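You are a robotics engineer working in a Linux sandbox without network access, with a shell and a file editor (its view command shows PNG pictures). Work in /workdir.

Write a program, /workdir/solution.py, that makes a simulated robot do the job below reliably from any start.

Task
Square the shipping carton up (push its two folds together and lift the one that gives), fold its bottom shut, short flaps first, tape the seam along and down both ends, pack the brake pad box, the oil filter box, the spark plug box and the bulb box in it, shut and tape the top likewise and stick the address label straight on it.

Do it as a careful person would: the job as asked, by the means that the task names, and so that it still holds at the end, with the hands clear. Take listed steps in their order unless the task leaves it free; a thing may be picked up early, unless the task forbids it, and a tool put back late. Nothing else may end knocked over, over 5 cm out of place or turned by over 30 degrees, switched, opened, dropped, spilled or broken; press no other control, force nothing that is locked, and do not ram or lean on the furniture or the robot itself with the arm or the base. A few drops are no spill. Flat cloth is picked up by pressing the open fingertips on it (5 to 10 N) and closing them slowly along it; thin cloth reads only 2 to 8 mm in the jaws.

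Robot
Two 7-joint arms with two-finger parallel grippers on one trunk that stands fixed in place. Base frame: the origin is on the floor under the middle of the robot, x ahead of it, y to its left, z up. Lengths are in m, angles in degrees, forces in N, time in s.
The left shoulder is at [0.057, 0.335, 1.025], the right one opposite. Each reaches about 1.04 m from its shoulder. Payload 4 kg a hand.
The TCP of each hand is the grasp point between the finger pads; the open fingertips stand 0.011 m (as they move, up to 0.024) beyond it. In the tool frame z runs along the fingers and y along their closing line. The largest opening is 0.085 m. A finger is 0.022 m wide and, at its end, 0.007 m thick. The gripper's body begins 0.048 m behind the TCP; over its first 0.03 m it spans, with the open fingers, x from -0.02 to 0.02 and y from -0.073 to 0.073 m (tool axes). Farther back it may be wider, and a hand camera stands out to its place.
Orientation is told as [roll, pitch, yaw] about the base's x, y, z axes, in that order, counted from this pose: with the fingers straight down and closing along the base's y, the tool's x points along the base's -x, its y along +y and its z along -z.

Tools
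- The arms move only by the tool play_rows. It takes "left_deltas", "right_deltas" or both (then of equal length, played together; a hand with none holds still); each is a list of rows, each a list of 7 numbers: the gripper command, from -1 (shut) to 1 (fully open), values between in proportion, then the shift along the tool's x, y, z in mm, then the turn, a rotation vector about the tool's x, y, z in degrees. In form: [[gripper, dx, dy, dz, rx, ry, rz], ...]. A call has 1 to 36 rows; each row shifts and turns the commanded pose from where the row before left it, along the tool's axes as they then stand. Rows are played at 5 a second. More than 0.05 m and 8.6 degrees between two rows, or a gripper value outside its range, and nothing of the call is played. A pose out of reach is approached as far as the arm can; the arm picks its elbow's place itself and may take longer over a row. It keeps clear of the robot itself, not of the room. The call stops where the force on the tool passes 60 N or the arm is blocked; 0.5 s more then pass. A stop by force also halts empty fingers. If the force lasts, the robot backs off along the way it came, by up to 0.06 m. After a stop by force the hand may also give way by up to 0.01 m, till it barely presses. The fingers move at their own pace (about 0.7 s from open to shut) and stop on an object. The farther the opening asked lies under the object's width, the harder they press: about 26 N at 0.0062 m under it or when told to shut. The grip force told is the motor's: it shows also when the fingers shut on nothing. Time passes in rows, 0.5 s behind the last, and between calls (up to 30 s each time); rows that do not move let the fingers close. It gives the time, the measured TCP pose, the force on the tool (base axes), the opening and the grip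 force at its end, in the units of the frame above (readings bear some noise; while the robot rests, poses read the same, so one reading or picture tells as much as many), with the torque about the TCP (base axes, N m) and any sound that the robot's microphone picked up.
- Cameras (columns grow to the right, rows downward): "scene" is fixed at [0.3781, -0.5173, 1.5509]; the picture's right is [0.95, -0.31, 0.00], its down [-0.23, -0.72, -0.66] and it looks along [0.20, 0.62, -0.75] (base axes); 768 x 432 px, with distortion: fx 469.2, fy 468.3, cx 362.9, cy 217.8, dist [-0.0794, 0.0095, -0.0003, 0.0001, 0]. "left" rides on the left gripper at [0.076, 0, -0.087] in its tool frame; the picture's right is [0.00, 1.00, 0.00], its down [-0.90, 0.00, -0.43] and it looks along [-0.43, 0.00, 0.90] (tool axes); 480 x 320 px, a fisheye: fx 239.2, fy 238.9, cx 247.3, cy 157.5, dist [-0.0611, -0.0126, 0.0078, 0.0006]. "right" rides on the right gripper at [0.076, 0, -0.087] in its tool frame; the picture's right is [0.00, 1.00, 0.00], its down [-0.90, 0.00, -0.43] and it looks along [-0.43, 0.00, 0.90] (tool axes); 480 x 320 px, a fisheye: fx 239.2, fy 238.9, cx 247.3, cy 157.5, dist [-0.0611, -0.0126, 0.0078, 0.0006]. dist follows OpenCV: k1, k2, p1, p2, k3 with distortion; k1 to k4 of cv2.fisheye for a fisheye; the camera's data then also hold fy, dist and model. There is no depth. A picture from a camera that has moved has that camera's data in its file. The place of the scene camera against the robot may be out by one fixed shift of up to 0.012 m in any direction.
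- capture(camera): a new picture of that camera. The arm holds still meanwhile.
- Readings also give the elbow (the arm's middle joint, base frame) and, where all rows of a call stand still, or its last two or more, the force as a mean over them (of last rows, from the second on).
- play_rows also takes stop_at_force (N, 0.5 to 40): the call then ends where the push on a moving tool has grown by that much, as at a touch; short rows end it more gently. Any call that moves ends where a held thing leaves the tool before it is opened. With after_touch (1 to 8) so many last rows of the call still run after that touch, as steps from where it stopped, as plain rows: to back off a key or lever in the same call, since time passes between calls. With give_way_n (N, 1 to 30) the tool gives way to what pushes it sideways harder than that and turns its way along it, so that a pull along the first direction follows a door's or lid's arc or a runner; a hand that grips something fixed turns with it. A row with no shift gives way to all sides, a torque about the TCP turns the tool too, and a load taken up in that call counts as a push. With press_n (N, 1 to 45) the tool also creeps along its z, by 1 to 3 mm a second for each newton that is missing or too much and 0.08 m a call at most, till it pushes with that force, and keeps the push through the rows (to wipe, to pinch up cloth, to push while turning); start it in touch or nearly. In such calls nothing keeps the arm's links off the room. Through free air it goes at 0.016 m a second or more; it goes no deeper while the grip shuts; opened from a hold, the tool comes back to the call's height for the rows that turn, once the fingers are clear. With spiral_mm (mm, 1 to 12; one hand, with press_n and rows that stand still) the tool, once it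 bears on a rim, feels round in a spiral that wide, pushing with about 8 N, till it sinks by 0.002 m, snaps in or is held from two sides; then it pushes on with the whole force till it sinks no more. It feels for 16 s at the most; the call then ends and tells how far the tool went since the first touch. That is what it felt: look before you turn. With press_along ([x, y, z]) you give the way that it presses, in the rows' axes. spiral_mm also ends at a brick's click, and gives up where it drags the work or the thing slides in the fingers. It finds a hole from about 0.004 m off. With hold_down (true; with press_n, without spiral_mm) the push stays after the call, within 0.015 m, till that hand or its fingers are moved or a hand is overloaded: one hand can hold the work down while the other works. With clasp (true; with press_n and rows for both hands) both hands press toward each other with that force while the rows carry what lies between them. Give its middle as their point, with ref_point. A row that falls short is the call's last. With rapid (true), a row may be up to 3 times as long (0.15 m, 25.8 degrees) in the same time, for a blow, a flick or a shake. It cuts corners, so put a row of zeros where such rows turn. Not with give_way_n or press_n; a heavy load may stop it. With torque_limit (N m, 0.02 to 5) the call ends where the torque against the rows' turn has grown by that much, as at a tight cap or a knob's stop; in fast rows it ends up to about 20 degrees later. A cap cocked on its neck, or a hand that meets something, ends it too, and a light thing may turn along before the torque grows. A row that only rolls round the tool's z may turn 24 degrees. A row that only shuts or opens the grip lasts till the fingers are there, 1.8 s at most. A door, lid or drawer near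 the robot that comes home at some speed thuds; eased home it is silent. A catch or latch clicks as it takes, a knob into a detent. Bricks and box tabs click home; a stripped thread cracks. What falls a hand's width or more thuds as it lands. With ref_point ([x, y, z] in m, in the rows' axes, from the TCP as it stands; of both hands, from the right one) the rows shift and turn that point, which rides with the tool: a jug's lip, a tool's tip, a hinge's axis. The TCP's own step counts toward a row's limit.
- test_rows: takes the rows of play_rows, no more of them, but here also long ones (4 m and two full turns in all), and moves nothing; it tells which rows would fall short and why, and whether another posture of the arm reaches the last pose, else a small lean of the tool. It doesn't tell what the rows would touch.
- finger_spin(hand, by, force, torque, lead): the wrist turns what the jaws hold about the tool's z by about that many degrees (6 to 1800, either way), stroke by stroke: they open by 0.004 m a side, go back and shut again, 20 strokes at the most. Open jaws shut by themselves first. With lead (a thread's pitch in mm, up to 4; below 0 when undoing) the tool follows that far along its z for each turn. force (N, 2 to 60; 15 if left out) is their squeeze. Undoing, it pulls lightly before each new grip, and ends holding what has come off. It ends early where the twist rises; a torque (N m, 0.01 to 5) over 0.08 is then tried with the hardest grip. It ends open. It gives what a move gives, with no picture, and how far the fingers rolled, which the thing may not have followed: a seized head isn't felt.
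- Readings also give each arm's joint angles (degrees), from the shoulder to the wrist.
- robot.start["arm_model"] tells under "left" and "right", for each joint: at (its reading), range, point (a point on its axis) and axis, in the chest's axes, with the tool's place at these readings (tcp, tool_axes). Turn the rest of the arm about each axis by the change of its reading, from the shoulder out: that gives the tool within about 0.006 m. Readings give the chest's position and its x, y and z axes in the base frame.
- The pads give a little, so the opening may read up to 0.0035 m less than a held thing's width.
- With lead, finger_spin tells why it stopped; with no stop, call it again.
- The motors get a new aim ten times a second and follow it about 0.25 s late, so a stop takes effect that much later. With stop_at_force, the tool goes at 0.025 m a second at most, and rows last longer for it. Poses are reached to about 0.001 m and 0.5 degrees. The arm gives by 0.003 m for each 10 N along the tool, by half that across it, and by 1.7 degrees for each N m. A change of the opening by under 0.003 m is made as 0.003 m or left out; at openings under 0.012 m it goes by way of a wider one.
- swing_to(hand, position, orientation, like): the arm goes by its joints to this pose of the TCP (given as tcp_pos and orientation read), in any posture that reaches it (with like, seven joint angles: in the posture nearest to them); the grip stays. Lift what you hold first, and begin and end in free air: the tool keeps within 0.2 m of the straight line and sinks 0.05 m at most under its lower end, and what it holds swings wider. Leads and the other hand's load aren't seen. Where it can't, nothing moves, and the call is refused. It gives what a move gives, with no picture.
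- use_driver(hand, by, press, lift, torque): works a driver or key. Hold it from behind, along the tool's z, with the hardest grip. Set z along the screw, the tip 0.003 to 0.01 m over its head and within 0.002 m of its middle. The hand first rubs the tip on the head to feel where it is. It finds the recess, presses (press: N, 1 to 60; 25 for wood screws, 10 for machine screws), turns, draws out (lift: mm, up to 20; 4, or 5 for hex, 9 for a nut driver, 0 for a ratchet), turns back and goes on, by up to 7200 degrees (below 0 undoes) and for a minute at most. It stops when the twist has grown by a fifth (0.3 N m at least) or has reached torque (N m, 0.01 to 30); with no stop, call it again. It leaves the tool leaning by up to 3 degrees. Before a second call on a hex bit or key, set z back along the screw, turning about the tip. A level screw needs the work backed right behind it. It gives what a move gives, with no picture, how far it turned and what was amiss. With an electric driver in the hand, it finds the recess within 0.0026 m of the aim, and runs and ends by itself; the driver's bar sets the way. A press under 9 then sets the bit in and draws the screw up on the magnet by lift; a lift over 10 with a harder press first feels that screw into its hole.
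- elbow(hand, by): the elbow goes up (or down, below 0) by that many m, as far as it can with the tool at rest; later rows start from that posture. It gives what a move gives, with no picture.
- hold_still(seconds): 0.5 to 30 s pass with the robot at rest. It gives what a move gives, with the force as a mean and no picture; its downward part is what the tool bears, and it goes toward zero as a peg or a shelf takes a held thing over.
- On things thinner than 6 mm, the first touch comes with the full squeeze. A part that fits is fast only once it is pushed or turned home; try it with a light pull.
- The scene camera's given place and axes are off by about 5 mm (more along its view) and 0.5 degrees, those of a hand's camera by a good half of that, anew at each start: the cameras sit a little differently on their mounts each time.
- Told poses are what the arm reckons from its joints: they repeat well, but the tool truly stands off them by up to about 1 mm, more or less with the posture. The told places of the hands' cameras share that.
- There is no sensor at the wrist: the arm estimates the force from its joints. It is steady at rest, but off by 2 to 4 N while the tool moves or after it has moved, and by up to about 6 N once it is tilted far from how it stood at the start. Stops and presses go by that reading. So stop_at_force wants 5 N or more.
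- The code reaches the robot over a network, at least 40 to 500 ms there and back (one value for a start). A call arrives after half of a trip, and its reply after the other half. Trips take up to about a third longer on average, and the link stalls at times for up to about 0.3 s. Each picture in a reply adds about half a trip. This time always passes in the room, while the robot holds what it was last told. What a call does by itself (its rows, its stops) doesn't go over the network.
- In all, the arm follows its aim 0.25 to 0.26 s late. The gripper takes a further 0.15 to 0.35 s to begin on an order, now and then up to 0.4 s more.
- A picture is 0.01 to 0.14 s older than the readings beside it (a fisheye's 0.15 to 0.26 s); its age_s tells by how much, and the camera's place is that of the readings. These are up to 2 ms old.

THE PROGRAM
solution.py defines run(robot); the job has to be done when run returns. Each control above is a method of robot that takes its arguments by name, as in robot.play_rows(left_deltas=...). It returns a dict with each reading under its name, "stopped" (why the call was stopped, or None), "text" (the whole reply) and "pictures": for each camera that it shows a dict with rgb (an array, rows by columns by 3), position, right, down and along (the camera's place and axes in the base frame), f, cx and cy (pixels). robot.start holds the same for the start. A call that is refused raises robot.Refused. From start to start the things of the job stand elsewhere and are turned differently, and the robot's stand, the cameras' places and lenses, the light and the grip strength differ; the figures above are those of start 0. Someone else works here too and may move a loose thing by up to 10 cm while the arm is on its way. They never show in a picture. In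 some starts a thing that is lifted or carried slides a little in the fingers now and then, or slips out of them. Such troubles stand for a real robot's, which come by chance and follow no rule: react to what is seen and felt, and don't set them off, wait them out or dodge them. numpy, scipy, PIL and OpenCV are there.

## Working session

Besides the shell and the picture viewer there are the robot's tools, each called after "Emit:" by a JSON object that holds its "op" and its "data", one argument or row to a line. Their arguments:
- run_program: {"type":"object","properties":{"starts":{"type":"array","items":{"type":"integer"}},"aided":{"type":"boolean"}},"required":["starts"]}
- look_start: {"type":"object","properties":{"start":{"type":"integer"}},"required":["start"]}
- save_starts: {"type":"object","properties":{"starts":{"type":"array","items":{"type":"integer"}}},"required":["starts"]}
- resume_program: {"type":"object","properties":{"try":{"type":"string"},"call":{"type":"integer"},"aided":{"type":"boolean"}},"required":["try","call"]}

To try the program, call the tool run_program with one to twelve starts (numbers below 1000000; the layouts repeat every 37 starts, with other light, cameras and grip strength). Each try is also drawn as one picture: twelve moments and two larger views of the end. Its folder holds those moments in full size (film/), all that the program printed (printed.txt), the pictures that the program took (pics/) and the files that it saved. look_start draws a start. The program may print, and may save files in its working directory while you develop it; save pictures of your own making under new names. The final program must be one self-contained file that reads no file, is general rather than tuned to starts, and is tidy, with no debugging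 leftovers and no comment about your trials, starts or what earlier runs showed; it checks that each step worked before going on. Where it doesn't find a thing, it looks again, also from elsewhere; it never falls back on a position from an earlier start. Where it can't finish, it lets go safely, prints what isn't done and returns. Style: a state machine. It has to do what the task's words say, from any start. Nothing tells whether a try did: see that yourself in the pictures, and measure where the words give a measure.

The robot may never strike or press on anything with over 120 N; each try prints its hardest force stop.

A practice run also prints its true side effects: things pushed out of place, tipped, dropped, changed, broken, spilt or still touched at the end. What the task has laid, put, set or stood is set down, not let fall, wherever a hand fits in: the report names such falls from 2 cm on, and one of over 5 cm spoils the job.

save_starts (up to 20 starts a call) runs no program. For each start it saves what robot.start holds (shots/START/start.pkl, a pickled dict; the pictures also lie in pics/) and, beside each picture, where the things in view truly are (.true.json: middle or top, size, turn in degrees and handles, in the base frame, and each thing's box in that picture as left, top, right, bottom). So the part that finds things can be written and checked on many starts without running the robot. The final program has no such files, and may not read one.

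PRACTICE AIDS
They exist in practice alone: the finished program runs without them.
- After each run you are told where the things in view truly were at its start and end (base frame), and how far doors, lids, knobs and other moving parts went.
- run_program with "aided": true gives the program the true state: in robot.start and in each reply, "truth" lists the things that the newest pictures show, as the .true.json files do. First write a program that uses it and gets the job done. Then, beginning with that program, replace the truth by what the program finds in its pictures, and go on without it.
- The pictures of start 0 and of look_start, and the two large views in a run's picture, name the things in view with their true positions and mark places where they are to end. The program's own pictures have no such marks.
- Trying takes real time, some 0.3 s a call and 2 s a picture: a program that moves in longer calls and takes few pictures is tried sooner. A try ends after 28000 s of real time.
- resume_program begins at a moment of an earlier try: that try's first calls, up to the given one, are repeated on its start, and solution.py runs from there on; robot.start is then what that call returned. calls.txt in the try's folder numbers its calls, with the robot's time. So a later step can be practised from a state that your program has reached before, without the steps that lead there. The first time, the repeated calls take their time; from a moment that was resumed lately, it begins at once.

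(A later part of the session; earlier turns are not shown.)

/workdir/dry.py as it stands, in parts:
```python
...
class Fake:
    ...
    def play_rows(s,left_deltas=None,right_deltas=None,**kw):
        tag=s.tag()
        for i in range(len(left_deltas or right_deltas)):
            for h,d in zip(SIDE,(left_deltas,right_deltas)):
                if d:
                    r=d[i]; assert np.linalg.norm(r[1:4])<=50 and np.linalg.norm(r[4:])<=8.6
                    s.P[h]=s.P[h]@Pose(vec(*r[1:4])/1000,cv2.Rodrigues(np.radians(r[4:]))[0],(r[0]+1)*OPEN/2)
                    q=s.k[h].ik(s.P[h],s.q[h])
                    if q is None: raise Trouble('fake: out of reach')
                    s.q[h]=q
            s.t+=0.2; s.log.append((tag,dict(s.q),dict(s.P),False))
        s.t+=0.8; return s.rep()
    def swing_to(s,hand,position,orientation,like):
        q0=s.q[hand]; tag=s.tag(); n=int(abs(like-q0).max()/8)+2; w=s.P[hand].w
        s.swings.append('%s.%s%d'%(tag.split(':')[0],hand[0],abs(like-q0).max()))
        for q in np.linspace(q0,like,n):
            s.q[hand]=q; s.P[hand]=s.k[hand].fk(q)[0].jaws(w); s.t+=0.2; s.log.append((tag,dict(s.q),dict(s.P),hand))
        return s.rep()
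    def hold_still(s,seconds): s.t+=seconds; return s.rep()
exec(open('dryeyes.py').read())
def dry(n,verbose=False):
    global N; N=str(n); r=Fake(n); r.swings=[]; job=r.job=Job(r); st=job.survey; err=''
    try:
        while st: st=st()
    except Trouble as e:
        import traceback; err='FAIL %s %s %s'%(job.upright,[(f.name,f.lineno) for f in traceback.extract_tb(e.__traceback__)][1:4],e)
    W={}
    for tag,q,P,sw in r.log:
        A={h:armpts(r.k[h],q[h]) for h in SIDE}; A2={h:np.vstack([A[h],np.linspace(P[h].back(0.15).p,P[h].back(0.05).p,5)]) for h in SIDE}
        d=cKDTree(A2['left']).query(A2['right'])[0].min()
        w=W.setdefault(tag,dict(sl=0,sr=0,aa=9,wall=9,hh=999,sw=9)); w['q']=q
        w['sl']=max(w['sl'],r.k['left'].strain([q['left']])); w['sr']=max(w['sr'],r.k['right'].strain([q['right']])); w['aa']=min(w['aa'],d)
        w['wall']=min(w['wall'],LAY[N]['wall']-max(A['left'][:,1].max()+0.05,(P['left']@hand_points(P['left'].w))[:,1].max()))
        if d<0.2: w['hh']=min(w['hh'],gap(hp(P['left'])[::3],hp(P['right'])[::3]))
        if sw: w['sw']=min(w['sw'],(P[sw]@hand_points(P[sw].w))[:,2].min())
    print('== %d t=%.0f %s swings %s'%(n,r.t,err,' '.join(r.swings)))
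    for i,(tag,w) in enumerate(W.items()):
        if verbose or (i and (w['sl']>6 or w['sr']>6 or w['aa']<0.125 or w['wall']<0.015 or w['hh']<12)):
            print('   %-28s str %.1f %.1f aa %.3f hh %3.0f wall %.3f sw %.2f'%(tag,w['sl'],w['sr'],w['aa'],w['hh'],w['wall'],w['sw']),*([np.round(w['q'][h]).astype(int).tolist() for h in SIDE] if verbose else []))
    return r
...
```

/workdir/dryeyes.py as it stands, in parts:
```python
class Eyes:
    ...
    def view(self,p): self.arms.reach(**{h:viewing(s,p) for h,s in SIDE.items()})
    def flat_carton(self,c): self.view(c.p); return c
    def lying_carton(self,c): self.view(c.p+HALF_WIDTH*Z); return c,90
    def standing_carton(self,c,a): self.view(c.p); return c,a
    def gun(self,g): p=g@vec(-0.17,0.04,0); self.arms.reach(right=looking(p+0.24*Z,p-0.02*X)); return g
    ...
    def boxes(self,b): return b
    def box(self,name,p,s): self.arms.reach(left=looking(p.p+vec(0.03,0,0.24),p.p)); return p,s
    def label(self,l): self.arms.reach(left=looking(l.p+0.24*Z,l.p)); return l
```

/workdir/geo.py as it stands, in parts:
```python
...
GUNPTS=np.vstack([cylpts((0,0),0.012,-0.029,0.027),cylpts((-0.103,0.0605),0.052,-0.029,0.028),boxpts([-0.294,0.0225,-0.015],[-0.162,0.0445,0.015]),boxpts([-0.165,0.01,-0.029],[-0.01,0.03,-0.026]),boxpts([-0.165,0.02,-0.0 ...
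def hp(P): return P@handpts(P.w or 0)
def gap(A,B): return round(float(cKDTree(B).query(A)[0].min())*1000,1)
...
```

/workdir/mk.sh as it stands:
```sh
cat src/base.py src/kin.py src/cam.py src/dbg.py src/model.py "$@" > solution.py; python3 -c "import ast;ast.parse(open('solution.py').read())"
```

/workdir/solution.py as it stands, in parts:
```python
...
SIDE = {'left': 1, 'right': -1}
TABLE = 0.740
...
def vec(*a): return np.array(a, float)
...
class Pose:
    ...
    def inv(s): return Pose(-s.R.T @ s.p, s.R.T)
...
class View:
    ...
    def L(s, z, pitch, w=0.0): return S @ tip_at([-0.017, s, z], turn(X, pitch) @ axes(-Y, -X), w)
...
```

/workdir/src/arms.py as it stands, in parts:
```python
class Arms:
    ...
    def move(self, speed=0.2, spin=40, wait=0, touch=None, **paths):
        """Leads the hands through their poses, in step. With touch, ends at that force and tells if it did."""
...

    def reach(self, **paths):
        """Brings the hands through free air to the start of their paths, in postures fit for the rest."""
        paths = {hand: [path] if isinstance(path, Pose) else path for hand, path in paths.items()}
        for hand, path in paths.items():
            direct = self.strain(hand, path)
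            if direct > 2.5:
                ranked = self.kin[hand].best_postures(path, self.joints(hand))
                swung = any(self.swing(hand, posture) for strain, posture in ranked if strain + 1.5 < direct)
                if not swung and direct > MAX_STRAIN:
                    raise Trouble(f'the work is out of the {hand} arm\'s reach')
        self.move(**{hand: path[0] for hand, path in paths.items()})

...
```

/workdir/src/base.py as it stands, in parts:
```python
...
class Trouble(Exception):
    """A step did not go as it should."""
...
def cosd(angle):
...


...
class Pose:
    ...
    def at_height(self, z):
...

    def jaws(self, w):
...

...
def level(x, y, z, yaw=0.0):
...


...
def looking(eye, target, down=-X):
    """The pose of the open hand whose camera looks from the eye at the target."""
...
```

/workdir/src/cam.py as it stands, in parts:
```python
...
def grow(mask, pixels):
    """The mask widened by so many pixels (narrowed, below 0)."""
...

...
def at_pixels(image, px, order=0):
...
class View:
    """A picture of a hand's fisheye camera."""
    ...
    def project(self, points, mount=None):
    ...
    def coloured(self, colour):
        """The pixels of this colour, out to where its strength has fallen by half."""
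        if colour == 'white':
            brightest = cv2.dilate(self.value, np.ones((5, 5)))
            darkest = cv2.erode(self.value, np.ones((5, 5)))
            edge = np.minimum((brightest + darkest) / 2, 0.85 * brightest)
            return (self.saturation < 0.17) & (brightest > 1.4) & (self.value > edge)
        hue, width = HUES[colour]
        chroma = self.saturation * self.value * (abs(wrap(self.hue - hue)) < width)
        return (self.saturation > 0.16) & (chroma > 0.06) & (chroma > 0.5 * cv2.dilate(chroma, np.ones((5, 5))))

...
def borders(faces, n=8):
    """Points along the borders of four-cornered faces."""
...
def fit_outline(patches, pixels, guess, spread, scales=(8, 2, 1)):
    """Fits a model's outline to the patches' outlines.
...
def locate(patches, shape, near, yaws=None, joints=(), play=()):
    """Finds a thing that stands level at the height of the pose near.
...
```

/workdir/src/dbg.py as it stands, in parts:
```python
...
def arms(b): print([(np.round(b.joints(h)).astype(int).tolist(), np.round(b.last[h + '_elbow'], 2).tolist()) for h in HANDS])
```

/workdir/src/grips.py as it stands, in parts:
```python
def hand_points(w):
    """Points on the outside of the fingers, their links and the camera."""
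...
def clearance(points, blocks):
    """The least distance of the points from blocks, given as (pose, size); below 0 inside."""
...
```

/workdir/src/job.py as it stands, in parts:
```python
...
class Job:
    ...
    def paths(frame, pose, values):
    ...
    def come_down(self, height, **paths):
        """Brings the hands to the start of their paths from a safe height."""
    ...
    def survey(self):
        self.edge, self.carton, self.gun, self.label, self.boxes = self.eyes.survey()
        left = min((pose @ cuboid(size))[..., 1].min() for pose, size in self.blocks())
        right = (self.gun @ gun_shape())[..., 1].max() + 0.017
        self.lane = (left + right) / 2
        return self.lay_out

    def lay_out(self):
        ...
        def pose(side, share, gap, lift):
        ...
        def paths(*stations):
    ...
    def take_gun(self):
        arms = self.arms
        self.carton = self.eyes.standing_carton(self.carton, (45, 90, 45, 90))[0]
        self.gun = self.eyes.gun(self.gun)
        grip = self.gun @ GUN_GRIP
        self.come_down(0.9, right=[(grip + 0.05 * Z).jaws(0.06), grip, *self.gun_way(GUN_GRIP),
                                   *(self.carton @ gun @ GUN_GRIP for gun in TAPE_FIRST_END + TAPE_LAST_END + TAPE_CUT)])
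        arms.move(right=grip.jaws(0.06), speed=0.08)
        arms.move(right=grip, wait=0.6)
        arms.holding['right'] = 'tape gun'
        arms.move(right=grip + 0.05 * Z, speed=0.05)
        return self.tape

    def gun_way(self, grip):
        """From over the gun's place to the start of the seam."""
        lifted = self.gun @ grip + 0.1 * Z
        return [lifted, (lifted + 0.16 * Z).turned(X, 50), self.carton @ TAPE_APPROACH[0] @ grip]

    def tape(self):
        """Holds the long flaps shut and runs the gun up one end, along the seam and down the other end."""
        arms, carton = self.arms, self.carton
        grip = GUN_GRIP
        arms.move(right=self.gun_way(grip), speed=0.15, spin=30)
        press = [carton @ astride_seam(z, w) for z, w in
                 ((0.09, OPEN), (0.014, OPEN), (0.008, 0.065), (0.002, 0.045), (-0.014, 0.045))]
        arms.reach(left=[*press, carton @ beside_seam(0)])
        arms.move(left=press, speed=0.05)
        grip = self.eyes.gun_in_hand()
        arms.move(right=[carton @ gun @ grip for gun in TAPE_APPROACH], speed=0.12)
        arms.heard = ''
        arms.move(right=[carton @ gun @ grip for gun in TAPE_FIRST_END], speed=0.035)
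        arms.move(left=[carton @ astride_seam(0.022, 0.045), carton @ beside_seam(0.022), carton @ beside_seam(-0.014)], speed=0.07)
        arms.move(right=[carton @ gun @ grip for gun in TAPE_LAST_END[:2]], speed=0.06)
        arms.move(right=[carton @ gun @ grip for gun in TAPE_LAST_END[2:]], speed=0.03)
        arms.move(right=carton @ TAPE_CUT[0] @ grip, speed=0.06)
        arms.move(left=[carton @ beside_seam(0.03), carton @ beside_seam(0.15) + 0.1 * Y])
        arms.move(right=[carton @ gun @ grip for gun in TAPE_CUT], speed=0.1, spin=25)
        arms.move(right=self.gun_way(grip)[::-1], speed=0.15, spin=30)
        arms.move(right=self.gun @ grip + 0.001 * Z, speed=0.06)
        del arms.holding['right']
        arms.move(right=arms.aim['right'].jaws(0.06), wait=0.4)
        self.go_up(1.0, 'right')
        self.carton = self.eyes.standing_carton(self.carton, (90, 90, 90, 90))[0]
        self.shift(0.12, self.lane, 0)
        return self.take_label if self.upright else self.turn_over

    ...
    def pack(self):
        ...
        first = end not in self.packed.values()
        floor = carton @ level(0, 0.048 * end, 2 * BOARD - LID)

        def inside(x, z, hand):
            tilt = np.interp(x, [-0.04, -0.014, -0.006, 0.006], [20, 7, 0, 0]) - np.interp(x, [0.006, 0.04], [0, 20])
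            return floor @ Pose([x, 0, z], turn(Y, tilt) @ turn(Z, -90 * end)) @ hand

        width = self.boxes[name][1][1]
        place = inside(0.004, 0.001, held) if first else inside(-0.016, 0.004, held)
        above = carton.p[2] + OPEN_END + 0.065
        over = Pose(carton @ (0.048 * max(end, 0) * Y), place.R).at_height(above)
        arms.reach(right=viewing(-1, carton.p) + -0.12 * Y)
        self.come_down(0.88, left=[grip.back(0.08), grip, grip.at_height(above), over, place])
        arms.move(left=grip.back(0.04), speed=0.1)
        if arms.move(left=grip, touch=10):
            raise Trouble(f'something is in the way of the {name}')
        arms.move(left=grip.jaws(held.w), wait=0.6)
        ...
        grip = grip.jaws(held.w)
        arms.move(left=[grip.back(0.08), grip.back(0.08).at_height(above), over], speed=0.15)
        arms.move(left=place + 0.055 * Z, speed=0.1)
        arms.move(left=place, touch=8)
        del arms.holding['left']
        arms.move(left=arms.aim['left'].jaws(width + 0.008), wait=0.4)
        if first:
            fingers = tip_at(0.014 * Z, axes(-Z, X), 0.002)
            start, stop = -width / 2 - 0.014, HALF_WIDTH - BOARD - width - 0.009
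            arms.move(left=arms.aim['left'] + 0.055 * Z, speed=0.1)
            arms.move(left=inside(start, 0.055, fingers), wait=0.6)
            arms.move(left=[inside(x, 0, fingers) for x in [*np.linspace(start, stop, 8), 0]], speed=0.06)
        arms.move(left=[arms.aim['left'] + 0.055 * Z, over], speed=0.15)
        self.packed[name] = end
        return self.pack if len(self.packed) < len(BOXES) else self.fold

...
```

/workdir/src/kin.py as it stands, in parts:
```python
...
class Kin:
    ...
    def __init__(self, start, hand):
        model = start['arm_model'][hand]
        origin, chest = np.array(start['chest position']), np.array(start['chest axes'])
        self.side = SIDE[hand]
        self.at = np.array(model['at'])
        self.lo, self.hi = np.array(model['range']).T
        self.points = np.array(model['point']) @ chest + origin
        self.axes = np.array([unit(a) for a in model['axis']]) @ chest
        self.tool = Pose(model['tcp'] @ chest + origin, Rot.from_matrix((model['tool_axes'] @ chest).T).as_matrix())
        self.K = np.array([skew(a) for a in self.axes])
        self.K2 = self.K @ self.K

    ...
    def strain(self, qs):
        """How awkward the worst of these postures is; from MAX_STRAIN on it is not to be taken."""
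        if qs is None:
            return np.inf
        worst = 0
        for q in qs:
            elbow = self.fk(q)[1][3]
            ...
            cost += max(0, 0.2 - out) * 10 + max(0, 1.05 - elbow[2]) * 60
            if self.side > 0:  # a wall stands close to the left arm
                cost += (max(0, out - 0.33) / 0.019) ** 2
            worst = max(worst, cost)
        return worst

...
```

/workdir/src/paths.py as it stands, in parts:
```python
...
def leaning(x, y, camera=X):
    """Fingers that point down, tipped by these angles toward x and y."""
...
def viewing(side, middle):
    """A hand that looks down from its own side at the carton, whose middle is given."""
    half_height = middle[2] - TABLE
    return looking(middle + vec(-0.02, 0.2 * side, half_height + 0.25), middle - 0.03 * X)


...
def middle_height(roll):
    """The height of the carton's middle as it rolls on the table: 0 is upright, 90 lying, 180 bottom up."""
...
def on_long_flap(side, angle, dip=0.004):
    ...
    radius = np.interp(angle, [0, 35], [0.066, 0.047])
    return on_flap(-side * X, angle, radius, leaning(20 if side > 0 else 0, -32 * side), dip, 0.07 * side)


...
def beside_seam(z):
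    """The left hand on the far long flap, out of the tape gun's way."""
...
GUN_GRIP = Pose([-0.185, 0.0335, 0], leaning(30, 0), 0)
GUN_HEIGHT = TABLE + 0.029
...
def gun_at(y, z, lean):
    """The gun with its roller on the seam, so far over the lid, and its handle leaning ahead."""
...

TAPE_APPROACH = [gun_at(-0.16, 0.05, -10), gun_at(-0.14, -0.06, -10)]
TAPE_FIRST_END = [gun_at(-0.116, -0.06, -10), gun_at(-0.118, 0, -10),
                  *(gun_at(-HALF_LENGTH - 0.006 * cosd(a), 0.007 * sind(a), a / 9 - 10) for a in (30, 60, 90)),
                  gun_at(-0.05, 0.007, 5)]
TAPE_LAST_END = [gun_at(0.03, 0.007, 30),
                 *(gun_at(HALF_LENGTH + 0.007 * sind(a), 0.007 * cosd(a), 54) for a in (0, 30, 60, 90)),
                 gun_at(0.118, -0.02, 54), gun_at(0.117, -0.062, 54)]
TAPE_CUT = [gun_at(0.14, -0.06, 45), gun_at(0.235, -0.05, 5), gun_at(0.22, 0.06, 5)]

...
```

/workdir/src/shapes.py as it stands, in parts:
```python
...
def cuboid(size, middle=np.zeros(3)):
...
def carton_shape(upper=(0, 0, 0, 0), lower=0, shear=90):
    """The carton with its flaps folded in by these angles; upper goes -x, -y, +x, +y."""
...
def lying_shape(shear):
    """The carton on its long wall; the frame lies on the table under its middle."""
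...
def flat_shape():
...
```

```bash
cd /workdir; python3 - <<'E'
s=open('src/paths.py').read()
s=s.replace("leaning(20 if side > 0 else 0, -32 * side)","leaning(16, -32 * side)")
s=s.replace("TAPE_APPROACH = [gun_at(-0.16, 0.05, -10),","TAPE_APPROACH = [gun_at(-0.17, 0.08, -10),")
open('src/paths.py','w').write(s)
s=open('src/kin.py').read()
s=s.replace('''            if self.side > 0:  # a wall stands close to the left arm
                cost += (max(0, out - 0.33) / 0.019) ** 2
''','''            cost += (max(0, elbow[1] - self.elbow_room) / 0.019) ** 2
            cost += sum(5 * np.exp(-(bend / 22) ** 2 - (cosd(twist) / 0.4) ** 2)  # singular shoulder or wrist
                        for bend, twist in (q[[1, 2]], q[[5, 4]]))
''')
s=s.replace('''        self.at = np''','''        self.elbow_room = 0.33  # a wall stands close on the left
        self.at = np''')
open('src/kin.py','w').write(s)
s=open('src/job.py').read()
s=s.replace('''        self.lane = (left + right) / 2
''','''        self.lane = (left + right) / 2
        self.arms.kin['left'].elbow_room = max(0.33, *(pose.p[1] - 0.02 for pose, _ in self.boxes.values()))
''')
s=s.replace('''[(grip + 0.05 * Z).jaws(0.06), grip, *self.gun_way(GUN_GRIP),
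                                   *(self.carton @ gun @ GUN_GRIP for gun in TAPE_FIRST_END + TAPE_LAST_END + TAPE_CUT)])''','''[(grip + 0.05 * Z).jaws(0.06), grip, grip + 0.28 * Z])''')
a=s.index("    def gun_way"); b=s.index("    def tape(")
s=s[:a]+s[b:]
s=s.replace('''        arms.move(right=self.gun_way(grip), speed=0.15, spin=30)
''','''        arms.move(right=self.gun @ grip + 0.28 * Z, speed=0.15)
        arms.reach(right=[carton @ gun @ grip for gun in TAPE_APPROACH + TAPE_FIRST_END + TAPE_LAST_END + TAPE_CUT])
''')
s=s.replace('''        arms.move(right=self.gun_way(grip)[::-1], speed=0.15, spin=30)
''','''        arms.move(right=carton @ TAPE_APPROACH[0] @ grip, speed=0.15)
        self.come_down(GUN_HEIGHT + 0.28, right=[self.gun @ grip + 0.04 * Z, self.gun @ grip])
''')
open('src/job.py','w').write(s)
s=open('dry.py').read()
s=s.replace("dict(s.P),False))","dict(s.P),False,s.ctx()))").replace("dict(s.P),hand))","dict(s.P),hand,s.ctx()))")
s=s.replace("    def hold_still","""    def ctx(s):
        f=inspect.currentframe(); free=False
        while f: free|=f.f_code.co_name=='reach'; f=f.f_back
        return s.job.carton,dict(s.job.arms.holding),free,getattr(s.job.eyes,'form',None)
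    def hold_still""")
s=s.replace("for tag,q,P,sw in r.log:","for tag,q,P,sw,(C,hold,free,form) in r.log:")
s=s.replace("        if sw: w['sw']=min(w['sw'],(P[sw]@hand_points(P[sw].w))[:,2].min())","""        if free and form is not None:
            for h in SIDE:
                if last[h] is P[h]: continue
                pts=np.vstack([hp(P[h])[::7],A[h]-0.045*Z])
                if hold.get(h)=='tape gun': pts=np.vstack([pts,P[h]@GUN_GRIP.inv()@GUNPTS[::5]])
                top=(C@form)[...,2].max()
                w['sw']=min(w['sw'],clearance(pts,[(C.at_height(top-0.2),(0.157 if C.p[2]>0.75 else 0.25,0.227,0.4)),(level(job.edge+0.5,0,0.315),(1,2,1))]))
        last=P""")
s=s.replace("or w['hh']<12)","or w['hh']<12 or w['sw']<0.02)").replace("sw %.2f","sw %.3f").replace("r.t,err,' '.join(r.swings))","r.t,err,len(r.swings))")
open('dry.py','w').write(s)
s=open('dryeyes.py').read()
s=s.replace("self.view(c.p); return c\n","self.form=flat_shape(); self.view(c.p); return c\n").replace("self.view(c.p+HALF","self.form=lying_shape(90); self.view(c.p+HALF").replace("self.view(c.p); return c,a","self.form=carton_shape(a); self.view(c.p); return c,a")
open('dryeyes.py','w').write(s)
E
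(python3 dry.py 5 32 17 4 > v/d1 &  python3 dry.py 0 19 7 33 > v/d2; wait); cat v/d1 v/d2 | cut -c1-400
```

```text
== 5 t=187 FAIL False [('tape', 178), ('move', 41)] the right arm cannot follow its path swings 6
== 32 t=285 FAIL True [('pack', 234), ('move', 41)] the left arm cannot follow its path swings 4
== 17 t=578  swings 12
   Blay_out:45/look             str 16.6 0.5 aa 0.320 hh 999 wall 0.149 sw 0.037
   Bsquare:69                   str 11.6 0.6 aa 0.328 hh 999 wall 0.163 sw 0.053
   Bstand:106/roll:97           str 15.8 1.4 aa 0.330 hh 999 wall 0.073 sw 0.105
   Bstand:106/roll:98           str 14.6 0.1 aa 0.354 hh 999 wall 0.078 sw 9.000
   Bstand:106/roll:99           str 15.2 0.1 aa 0.354 hh 999 wall 0.087 sw 9.000
   Bstand:106/roll:100          str 22.3 0.1 aa 0.357 hh 999 wall 0.062 sw 9.000
   Bstand:106/roll:102          str 21.0 0.1 aa 0.409 hh 999 wall 0.062 sw 9.000
   Bfold:127/look               str 9.6 0.1 aa 0.339 hh 999 wall 0.063 sw 0.036
   Bturn_over:190/roll:99       str 10.6 0.3 aa 0.353 hh 999 wall 0.088 sw 9.000
   Bturn_over:190/roll:100      str 6.6 0.3 aa 0.353 hh 999 wall 0.086 sw 9.000
   Tpack:200/look               str 8.1 1.0 aa 0.294 hh 999 wall 0.103 sw 0.040
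   Tpack:203/look               str 7.1 0.3 aa 0.340 hh 999 wall 0.098 sw 0.027
   Tpack:218                    str 21.9 0.2 aa 0.502 hh 999 wall 0.101 sw 0.042
   Tpack:219                    str 23.4 0.2 aa 0.502 hh 999 wall 0.117 sw 9.000
   Tpack:220                    str 24.9 0.2 aa 0.502 hh 999 wall 0.117 sw 9.000
   Tpack:222                    str 24.9 0.2 aa 0.502 hh 999 wall 0.117 sw 9.000
   Tpack:225                    str 24.0 0.2 aa 0.294 hh 999 wall 0.117 sw 9.000
   Tfold:143/shift:117          str 8.2 1.0 aa 0.334 hh 999 wall 0.102 sw 0.047
   Tfold:143/shift:118          str 7.3 0.6 aa 0.328 hh 999 wall 0.107 sw 9.000
   Tstick_label:264             str 49.7 1.2 aa 0.266 hh 999 wall 0.091 sw 9.000
   Tstick_label:266             str 40.4 1.2 aa 0.266 hh 999 wall 0.104 sw 9.000
   Tstick_label:268             str 33.8 1.2 aa 0.183 hh  77 wall 0.115 sw 9.000
   Tstick_label:271             str 34.7 0.9 aa 0.183 hh  82 wall 0.113 sw 9.000
   Tstick_label:272             str 51.4 0.9 aa 0.188 hh  87 wall 0.089 sw 9.000
   Tstick_label:273             str 50.0 0.9 aa 0.242 hh 999 wall 0.078 sw 9.000
   Tstick_label:276             str 44.2 1.0 aa 0.191 hh  20 wall 0.078 sw 9.000
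   Tstick_label:277             str 44.2 1.1 aa 0.303 hh 999 wall 0.078 sw 9.000
   Tstick_label:278/look        str 44.2 1.6 aa 0.279 hh 999 wall 0.078 sw 0.129
== 4 t=588  swings 12
== 0 t=200 FAIL False [('tape', 178), ('move', 41)] the right arm cannot follow its path swings 7
== 19 t=202 FAIL False [('tape', 178), ('move', 41)] the right arm cannot follow its path swings 8
   Blay_out:45/look             str 0.6 1.3 aa 0.245 hh 999 wall 0.103 sw 0.006
== 7 t=594  swings 13
   Bstand:106/roll:100          str 6.5 0.1 aa 0.357 hh 999 wall 0.074 sw 9.000
   Bstand:106/roll:102          str 6.4 0.1 aa 0.409 hh 999 wall 0.075 sw 9.000
== 33 t=602  swings 16
   Bstand:106/roll:97           str 6.6 0.3 aa 0.343 hh 999 wall 0.081 sw 0.119
   Bstand:106/roll:99           str 11.1 0.2 aa 0.354 hh 999 wall 0.067 sw 9.000
   Bstand:106/roll:100          str 17.5 0.2 aa 0.357 hh 999 wall 0.041 sw 9.000
   Bstand:106/roll:102          str 16.3 0.2 aa 0.409 hh 999 wall 0.041 sw 9.000
   Bfold:127/look               str 6.9 0.2 aa 0.339 hh 999 wall 0.043 sw 0.036
   Tturn_over:194/shift:119     str 6.2 0.5 aa 0.328 hh 999 wall 0.092 sw 9.000
   Tturn_over:194/shift:120     str 10.7 0.5 aa 0.342 hh 999 wall 0.063 sw 9.000
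   Tturn_over:194/shift:122     str 7.1 0.5 aa 0.386 hh 999 wall 0.063 sw 9.000
   Tpack:203/look               str 1.4 0.4 aa 0.336 hh 999 wall 0.103 sw 0.011
   Tpack:218                    str 2.0 0.3 aa 0.480 hh 999 wall 0.082 sw 0.020
   Tstick_label:264             str 17.0 1.1 aa 0.266 hh 999 wall 0.102 sw 9.000
   Tstick_label:266             str 13.7 1.1 aa 0.266 hh 999 wall 0.111 sw 9.000
   Tstick_label:268             str 10.1 1.1 aa 0.183 hh  77 wall 0.121 sw 9.000
   Tstick_label:271             str 10.6 0.8 aa 0.183 hh  82 wall 0.120 sw 9.000
   Tstick_label:272             str 21.1 0.8 aa 0.188 hh  87 wall 0.087 sw 9.000
   Tstick_label:273             str 20.8 0.8 aa 0.242 hh 999 wall 0.057 sw 9.000
   Tstick_label:276             str 19.2 0.9 aa 0.191 hh  20 wall 0.057 sw 9.000
   Tstick_label:277             str 19.2 1.1 aa 0.303 hh 999 wall 0.057 sw 9.000
   Tstick_label:278/look        str 19.2 1.9 aa 0.279 hh 999 wall 0.057 sw 0.131
```

```bash
cd /workdir; python3 - <<'E'
s=open('src/paths.py').read()
s=s.replace("TAPE_CUT = [gun_at(0.14, -0.06, 45), gun_at(0.235, -0.05, 5), gun_at(0.22, 0.06, 5)]","TAPE_CUT = [gun_at(0.14, -0.062, 50), gun_at(0.21, -0.045, 30), gun_at(0.19, 0.08, 30)]")
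s=s.replace("half_height + 0.25)","max(half_height + 0.25, 0.36))")
open('src/paths.py','w').write(s)
s=open('src/job.py').read()
s=s.replace('''        arms.move(right=carton @ TAPE_APPROACH[0] @ grip, speed=0.15)
''','''        arms.reach(right=carton @ TAPE_APPROACH[0] @ grip)
''')
open('src/job.py','w').write(s)
s=open('dry.py').read()
s=s.replace("    W={}\n","    W={}; r.k=job.arms.kin\n")
s=s.replace("        if free and form","""        if hold.get('right'): w['hh']=min(w['hh'],gap(P['right']@GUN_GRIP.inv()@GUNPTS[::3],hp(P['left'])[::3]),gap(P['right']@GUN_GRIP.inv()@GUNPTS[::3],A['left'])-48)
        if free and form""")
open('dry.py','w').write(s)
s=open('dryeyes.py').read()
s=s.replace("vec(0.03,0,0.24)","vec(0.03,0,0.29)")
open('dryeyes.py','w').write(s)
E
(python3 dry.py 5 32v 17 | grep -E '==|Tpack' > v/d1 &  python3 dry.py 0 19 7 > v/d2; wait); cat v/d1 v/d2 | cut -c1-400
```

```text
== 5 t=584  swings 14
== 32 t=285 FAIL True [('pack', 234), ('move', 41)] the left arm cannot follow its path swings 5
   Tpack:200/look               str 0.3 0.6 aa 0.337 hh 999 wall 0.084 sw 0.043 [35, 17, 36, 100, -49, 48, 19] [-14, 17, -25, 99, -25, 39, 1]
   Tpack:203/look               str 0.4 0.1 aa 0.366 hh 999 wall 0.092 sw 0.116 [29, 28, 43, 99, -32, 43, 28] [-14, 17, -25, 99, -25, 39, 1]
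   Tpack:217                    str 0.4 0.1 aa 0.550 hh 999 wall 0.092 sw 0.148 [29, 28, 43, 99, -32, 43, 28] [-31, 18, -25, 98, -31, 48, 20]
   Tpack:218                    str 0.4 0.1 aa 0.605 hh 999 wall 0.094 sw 0.047 [19, 46, 35, 79, -28, 63, 43] [-31, 18, -25, 98, -31, 48, 20]
   Tpack:219                    str 0.2 0.1 aa 0.596 hh 999 wall 0.098 sw 9.000 [18, 49, 34, 82, -29, 58, 44] [-31, 18, -25, 98, -31, 48, 20]
   Tpack:220                    str 0.2 0.1 aa 0.587 hh 999 wall 0.098 sw 9.000 [17, 52, 32, 83, -31, 54, 46] [-31, 18, -25, 98, -31, 48, 20]
   Tpack:222                    str 0.2 0.1 aa 0.587 hh 999 wall 0.100 sw 9.000 [17, 52, 32, 83, -31, 54, 46] [-31, 18, -25, 98, -31, 48, 20]
   Tpack:225                    str 1.7 0.1 aa 0.298 hh 999 wall 0.100 sw 9.000 [41, 61, 56, 27, -47, 102, -108] [-31, 18, -25, 98, -31, 48, 20]
   Tpack:226                    str 2.1 0.1 aa 0.253 hh 999 wall 0.114 sw 9.000 [46, 70, 54, 34, -50, 89, -109] [-31, 18, -25, 98, -31, 48, 20]
   Tpack:227                    str 2.2 0.1 aa 0.253 hh 999 wall 0.114 sw 9.000 [47, 73, 54, 38, -51, 83, -107] [-31, 18, -25, 98, -31, 48, 20]
   Tpack:229                    str 2.2 0.1 aa 0.253 hh 999 wall 0.114 sw 9.000 [47, 73, 54, 38, -51, 83, -107] [-31, 18, -25, 98, -31, 48, 20]
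   Tpack:233                    str 2.2 0.1 aa 0.253 hh 999 wall 0.114 sw 9.000 [46, 70, 54, 34, -50, 89, -109] [-31, 18, -25, 98, -31, 48, 20]
== 17 t=576  swings 10
== 0 t=592  swings 15
   Btape:178                    str 0.2 4.7 aa 0.112 hh  -3 wall 0.103 sw 0.040
   Ttape:163                    str 0.1 1.0 aa 0.406 hh 238 wall 0.104 sw 0.017
   Ttape:178                    str 0.1 2.2 aa 0.207 hh  87 wall 0.103 sw 0.004
== 19 t=595  swings 14
   Btape:178                    str 0.3 4.4 aa 0.111 hh   0 wall 0.103 sw 0.040
   Ttape:178                    str 0.1 2.8 aa 0.099 hh   1 wall 0.103 sw 0.005
== 7 t=589  swings 10
   Btape:178                    str 0.2 4.2 aa 0.122 hh  -2 wall 0.117 sw 0.043
   Ttape:178                    str 0.1 1.8 aa 0.081 hh   0 wall 0.117 sw -0.001
```

```bash
cd /workdir; python3 - <<'E'
s=open('src/paths.py').read()
s=s.replace("gun_at(0.19, 0.08, 30)]","gun_at(0.17, 0.04, 45)]\nTAPE_RETURN = [gun_at(0.11, 0.04, 50), gun_at(0.03, 0.035, 30), gun_at(-0.05, 0.035, 5), gun_at(-0.13, 0.04, -8)]")
open('src/paths.py','w').write(s)
s=open('src/job.py').read()
s=s.replace('''        arms.reach(right=carton @ TAPE_APPROACH[0] @ grip)
''','''        arms.move(right=[carton @ gun @ grip for gun in TAPE_RETURN] + [ready], speed=0.15)
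''')
s=s.replace('''        arms.reach(right=[carton @ gun @ grip for gun in TAPE_APPROACH + TAPE_FIRST_END + TAPE_LAST_END + TAPE_CUT])
''','''        ready = (carton @ TAPE_APPROACH[0] @ grip).at_height(1.17)
        arms.reach(right=[ready, *(carton @ gun @ grip for gun in TAPE_APPROACH + TAPE_FIRST_END + TAPE_LAST_END + TAPE_CUT + TAPE_RETURN)])
''')
s=s.replace("carton @ beside_seam(0.15) + 0.1 * Y]","carton @ beside_seam(0.15) + 0.2 * Y]")
s=s.replace('''            tilt = np.interp(x, [-0.04, -0.014, -0.006, 0.006], [20, 7, 0, 0]) - np.interp(x, [0.006, 0.04], [0, 20])
''','''            room = 0.012 - 0.15 * hand.w
            tilt = np.degrees((np.clip(x, -room, room) - x) / 0.11)
''')
s=s.replace("place = inside(0.004, 0.001, held) if first else inside(-0.016, 0.004, held)","place = inside(0.016 if first else -0.016, 0.003, held)")
s=s.replace("start, stop = -width / 2 - 0.014,","start, stop = -width / 2,")
open('src/job.py','w').write(s)
E
(python3 dry.py 5 32 17 4 > v/d1 &  python3 dry.py 0 19 7 33 > v/d2; wait); cat v/d1 v/d2 | cut -c1-400
```

```text
== 5 t=587  swings 13
== 32 t=584  swings 7
   Tpack:227                    str 6.1 0.1 aa 0.295 hh 999 wall 0.066 sw 9.000
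== 17 t=582  swings 12
   Tstick_label:266             str 7.7 0.0 aa 0.266 hh 999 wall 0.091 sw 9.000
   Tstick_label:274             str 8.7 0.0 aa 0.188 hh  87 wall 0.089 sw 9.000
   Tstick_label:275             str 8.1 0.0 aa 0.242 hh 999 wall 0.078 sw 9.000
   Tstick_label:278             str 6.0 0.1 aa 0.191 hh  20 wall 0.078 sw 9.000
   Tstick_label:279             str 6.0 0.0 aa 0.303 hh 999 wall 0.078 sw 9.000
   Tstick_label:280/look        str 6.0 0.0 aa 0.287 hh 999 wall 0.078 sw 0.148
== 4 t=593  swings 9
== 0 t=594  swings 13
== 19 t=595  swings 11
== 7 t=593  swings 10
== 33 t=608  swings 17
   Bstand:106/roll:102          str 6.9 0.1 aa 0.409 hh 999 wall 0.041 sw 9.000
   Tpack:220                    str 0.5 0.1 aa 0.476 hh 999 wall 0.082 sw 0.020
   Tstick_label:274             str 8.4 0.1 aa 0.188 hh  87 wall 0.087 sw 9.000
   Tstick_label:275             str 8.2 0.1 aa 0.242 hh 999 wall 0.057 sw 9.000
   Tstick_label:278             str 7.3 0.2 aa 0.191 hh  20 wall 0.057 sw 9.000
   Tstick_label:279             str 7.3 0.2 aa 0.303 hh 999 wall 0.057 sw 9.000
   Tstick_label:280/look        str 7.3 0.2 aa 0.287 hh 999 wall 0.057 sw 0.148
```

```bash
cd /workdir; cat > src/eyes.py <<'E'
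class Eyes:
    """Finds the things of the job with the two hands' cameras."""

    def __init__(self, robot, arms):
        self.robot, self.arms = robot, arms
        self.grey, self.mount = {}, {hand: np.zeros(6) for hand in SIDE}

    def view(self, hand):
        return View(self.robot.capture(camera=hand)['pictures'][hand], self.grey[hand], self.mount[hand])

    def views(self, **poses):
        self.arms.reach(wait=0.4, **poses)
        return [self.view(hand) for hand in poses]

    def find(self, what, near, stations, fit):
        """Looks from stations(near) until fit(views, near) is sure of the thing, from higher up if it is not."""
        offsets = [vec(0, 0, 0), vec(-0.06, 0, 0.06), vec(0.02, 0, 0.03)]
        for _ in range(5):
            pose, joints, match = fit(self.views(**{hand: station + offsets[0]
                                                    for hand, station in stations(near).items()}), near)
            if match < 0.55:
                offsets = offsets[1:] + offsets[:1]
            elif np.linalg.norm(pose.p - near.p) < 0.04:
                return pose, joints
            else:
                near = pose
        raise Trouble(f'the {what} is not to be seen')

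    def survey(self):
        """The table's near edge, and the poses of carton, tape gun, label and boxes."""
        first = [View(self.robot.start['pictures'][hand]) for hand in SIDE]
        self.grey = {hand: view.grey for hand, view in zip(SIDE, first)}
        edge = table_edge(first)
        y = fit_flat(first, level(edge + 0.16, 0, TABLE))[0].p[1]
        second = self.views(**{hand: looking(vec(edge + 0.26, y + 0.26 * side, 1.16), vec(edge + 0.19, y + 0.2 * side, TABLE))
                               for hand, side in SIDE.items()})
        flat = fit_flat(second, level(edge + 0.16, y, TABLE))[0]
        flat = self.calibrate(flat, first, second)
        gun = fit_gun(second[1:], level(edge + 0.37, y - 0.38, GUN_HEIGHT))[0]
        label = fit_label(second[:1], level(edge + 0.33, y + 0.3, TABLE + FEEDER[2]))[0]
        boxes = {name: fit_box(name, second[:1], level(edge + 0.12, y + 0.33, TABLE))[:2] for name in BOXES}
        return edge, flat, gun, label, boxes

    def calibrate(self, flat, *pairs):
        """Works out how the cameras sit on their mounts from pairs of views of the flat carton."""
        patches = [view.patch('brown', flat.p, 0.15) for pair in pairs for view in pair]
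        points = borders(flat_shape(), 16)

        def pixels(x):
            mounts = list(x[3:].reshape(2, 6)) * len(pairs)
            return [patch.view.project(level(x[0], x[1], TABLE, x[2]) @ points, mount)
                    for patch, mount in zip(patches, mounts)]

        spread = np.r_[0.02, 0.02, 5, ([0.0015] * 3 + [0.0025] * 3) * 2]
        x = fit_outline(patches, pixels, np.r_[flat.p[:2], flat.yaw, np.zeros(12)], spread)[0]
        self.mount = dict(zip(SIDE, x[3:].reshape(2, 6)))
        for pair in pairs:
            for hand, view in zip(SIDE, pair):
                view.mount = self.mount[hand]
        return level(x[0], x[1], TABLE, x[2])

    def carton(self, near, rise, fit):
        return self.find('carton', near, lambda pose: {hand: viewing(side, pose.p + rise * Z)
                                                       for hand, side in SIDE.items()}, fit)

    def flat_carton(self, near):
        return self.carton(near, 0, fit_flat)[0]

    def lying_carton(self, near):
        return self.carton(near, HALF_WIDTH, fit_lying)

    def standing_carton(self, near, flaps):
        return self.carton(near, 0, lambda views, pose: fit_standing(views, pose, flaps))

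    def gun(self, near):
        def stations(pose):
            middle = pose @ vec(-0.19, 0.04, 0)
            return {'right': looking(middle + 0.29 * Z, middle)}
        return self.find('tape gun', near, stations, fit_gun)[0]

    def gun_in_hand(self):
        self.view('right')
        return GUN_GRIP

    def boxes(self, known):
        return known

    def box(self, name, near, size):
        return self.find(name, near, lambda pose: {'left': looking(pose.p + vec(0.02, 0, 0.29), pose.p)},
                         lambda views, pose: fit_box(name, views, pose))

    def label(self, near):
        return self.find('label', near, lambda pose: {'left': looking(pose.p + 0.24 * Z, pose.p)}, fit_label)[0]

    def debug(self):
        pass


E
cat > src/fits.py <<'E'
def table_edge(views):
    """The x at which the dark floor gives way to the table."""
    xs = np.arange(0.33, 0.6, 0.002)
    spots = np.stack(np.meshgrid(xs, np.linspace(-0.35, 0.42, 60), TABLE, indexing='ij'), -1)[:, :, 0]
    grey = [np.where(view.clear & (view.saturation < 0.2), view.value, np.nan) for view in views]
    values = np.hstack([at_pixels(image, view.project(spots)) for image, view in zip(grey, views)])
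    return xs[2 + np.argmax(np.nan_to_num(values[4:] - values[:-4]).sum(1))]


def fit_flat(views, near):
    return locate([view.patch('brown', near.p, 0.2) for view in views], flat_shape, near, range(-30, 31, 15))


def fit_lying(views, near):
    patches = [view.patch('brown', near.p + HALF_WIDTH * Z, 0.16) for view in views]
    return locate(patches, lying_shape, near, joints=[90], play=[20])


def fit_standing(views, near, flaps):
    lower = 90 if near.p[2] < middle_height(90) else 0
    return locate([view.patch('brown', near.p, 0.16) for view in views], lambda *upper: carton_shape(upper, lower),
                  near, range(-20, 21, 20), flaps, [6] * 4)


def fit_gun(views, near):
    patches = [view.patch('red', near @ vec(-0.17, 0.04, 0), 0.25) for view in views]
    return locate(patches, gun_shape, near, range(-60, 61, 12))


def fit_label(views, near):
    return locate([view.patch('white', near.p, 0.12, True) for view in views], label_shape, near, range(-60, 61, 15))


def fit_box(name, views, near):
    colour, size = BOXES[name]
    near = near.at_height(TABLE + size[2] / 2)
    patches = [view.patch(colour, near.p, 0.2, True) for view in views]
    pose, _, match = locate(patches, lambda: cuboid(size), near, range(0, 180, 15))
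    return pose, size, match


E
python3 - <<'E'
s=open('src/arms.py').read()
s=s.replace("def reach(self, **paths)","def reach(self, wait=0, **paths)").replace("self.move(**{hand: path[0] for hand, path in paths.items()})","self.move(wait=wait, **{hand: path[0] for hand, path in paths.items()})")
open('src/arms.py','w').write(s)
s=open('src/cam.py').read()
s=s.replace("        return (self.saturation > 0.16) & (chroma > 0.06) & (chroma > 0.5 * cv2.dilate(chroma, np.ones((5, 5))))","""        strong = (chroma > 0.2) & (self.saturation > 0.16)
        shaded = (chroma > 0.06) & (self.saturation > 0.2) & grow(grow(strong, -1), 10)
        return (strong | shaded) & (chroma > 0.5 * cv2.dilate(chroma, np.ones((5, 5))))""")
open('src/cam.py','w').write(s)
E
cat > src/dbg.py <<'E'
# ================= development only
import json, inspect, os
np.set_printoptions(precision=3, suppress=True, linewidth=200)
def P4(p): return [round(float(v), 4) for v in (*p.p, p.yaw)]
class Spy:
    def __init__(s, r): s.r = r; s.start = r.start; s.Refused = r.Refused; s.T = {}; s.n = RESUME['call'] if RESUME else 0; s.last = r.start; s.log = open('log.jsonl', 'w'); s.note('start', {}, r.start)
    def tag(s):
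        f = inspect.currentframe(); t = []
        while f:
            if isinstance(f.f_locals.get('self'), (Job, Eyes)) and f.f_code.co_name not in ('both', 'come_down', 'go_up', 'find', 'views', 'view', '<listcomp>'): t.append('%s:%d' % (f.f_code.co_name, f.f_lineno))
            f = f.f_back
        return '/'.join(t[::-1])
    def note(s, name, kw, r):
        if 'truth' in r: s.T = {t['name'].replace('shipping carton ', ''): t for t in r['truth']}
        d = {k: v for k, v in r.items() if k not in ('pictures', 'text', 'arm_model')}
        d['tail'] = [l for l in r.get('text', '').split('\n') if not re.match(r'(left|right)(_| joints allow)|clock|chest', l)]
        d.update(n=s.n, name=name, tag=s.tag(), kw=kw)
        s.log.write(json.dumps(d, default=lambda a: np.asarray(a).tolist()) + '\n'); s.log.flush()
        if name != 'capture': s.last = r
        if r.get('stopped') or 'out of reach' in r.get('text', ''): print('  !', s.n, d['tag'], ' | '.join(d['tail'])[-150:].replace('; the commanded pose is now the measured one', ''), file=OUT)
    def __getattr__(s, name):
        def call(**kw):
            s.n += 1
            try: r = getattr(s.r, name)(**kw)
            except s.Refused as e: s.note('refused', kw, s.last); raise
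            s.note(name, kw, r); return r
        return call
    def carton(s):
        T = s.T; out = ' '.join('%s=%g' % (''.join(w[0] for w in n.replace('back', 'K').split()), t['now']) for n, t in sorted(T.items()) if abs(t.get('now', 0)) > 0.5 and n not in ('back wall', 'right wall'))
        if 'left wall' in T and 'right wall' in T:
            a, b = vec(*T['left wall']['centre']), vec(*T['right wall']['centre']); out = '%s %.1f ' % (np.round((a + b) / 2, 4).tolist(), np.degrees(np.arctan2(b[0] - a[0], a[1] - b[1]))) + out
        return out
OUT = open('out.txt', 'w', buffering=1)
_find = Eyes.find
def find(self, what, near, stations, fit, *a, **k):
    def fit2(views, near):
        r = fit(views, near); t = next((t for n, t in self.robot.T.items() if what in n and 'feeder' not in n), None)
        print('   see', self.robot.n, what, P4(r[0]), *[np.round(x, 2) if not isinstance(x, str) else x for x in r[1:]], '| true', self.robot.carton() if what == 'carton' else t and (t['centre'], t['yaw'], t['tilt'], t.get('handles', '')), file=OUT)
        return r
    return _find(self, what, near, stations, fit2, *a, **k)
Eyes.find = find
def debug(self):
    self.robot.capture(camera='scene'); print('   dbg', self.robot.n, self.robot.carton(), file=OUT)
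Eyes.debug = debug
def dump(o):
    if isinstance(o, Pose): return {'Pose': [o.p.tolist(), o.R.tolist(), o.w]}
    if isinstance(o, set): return {'set': list(o)}
    return {'arr': o.tolist()} if isinstance(o, np.ndarray) else o.item()
def undump(d): return Pose(*d['Pose']) if 'Pose' in d else np.array(d['arr']) if 'arr' in d else set(d['set']) if 'set' in d else d
def note_state(job, name):
    r = job.arms.robot
    st = dict(call=r.n, state=name, job={k: v for k, v in vars(job).items() if k not in ('arms', 'eyes')}, eyes=dict(grey=job.eyes.grey, mount=job.eyes.mount),
              arms=dict(aim=job.arms.aim, holding=job.arms.holding), room=job.arms.kin['left'].elbow_room, model=MODEL)
    open('states.jsonl', 'a').write(json.dumps(st, default=dump) + '\n')
    print('#', name, 'call', r.n, 't', r.last['clock'], file=OUT)
def run(robot):
    global MODEL
    MODEL = RESUME['model'] if RESUME else {k: robot.start[k] for k in ('arm_model', 'chest position', 'chest axes')}
    spy = Spy(robot); spy.start = {**robot.start, **MODEL}
    job = Job(spy); state = job.survey
    if RESUME:
        for o, k in ((job, 'job'), (job.eyes, 'eyes'), (job.arms, 'arms')): vars(o).update(RESUME[k])
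        job.arms.kin['left'].elbow_room = RESUME['room']; state = getattr(job, RESUME['state'])
    try:
        while state and not (state.__name__ == STOP and spy.n > (RESUME or {}).get('call', 0)):
            note_state(job, state.__name__); state = state()
        note_state(job, state and state.__name__)
    except Trouble as e:
        import traceback; print('TROUBLE', spy.n, e, [(f.name, f.lineno) for f in traceback.extract_tb(e.__traceback__)][1:4])
E
cat > mk.py <<'E'
# mk.py [stop=STATE] [from=RUN:CALL] : builds the development solution.py
import sys,json,glob
a=dict(x.split('=') for x in sys.argv[1:])
s=''.join(open('src/%s.py'%f).read() for f in 'base kin arms paths grips cam shapes fits eyes job dbg'.split())
r='None'
if 'from' in a:
    run,call=a['from'].split(':'); L=[l for l in open(glob.glob('runs/%s/**/states.jsonl'%run,recursive=True)[0]) if json.loads(l)['call']==int(call)]
    r='json.loads(%r, object_hook=undump)'%L[-1]
s+='STOP = %r\nRESUME = %s\n'%(a.get('stop'),r)
if 'extra' in a: s+=open(a['extra']).read()
open('solution.py','w').write(s); compile(s,'solution.py','exec')
E
python3 mk.py
```

```text
(no output)
```

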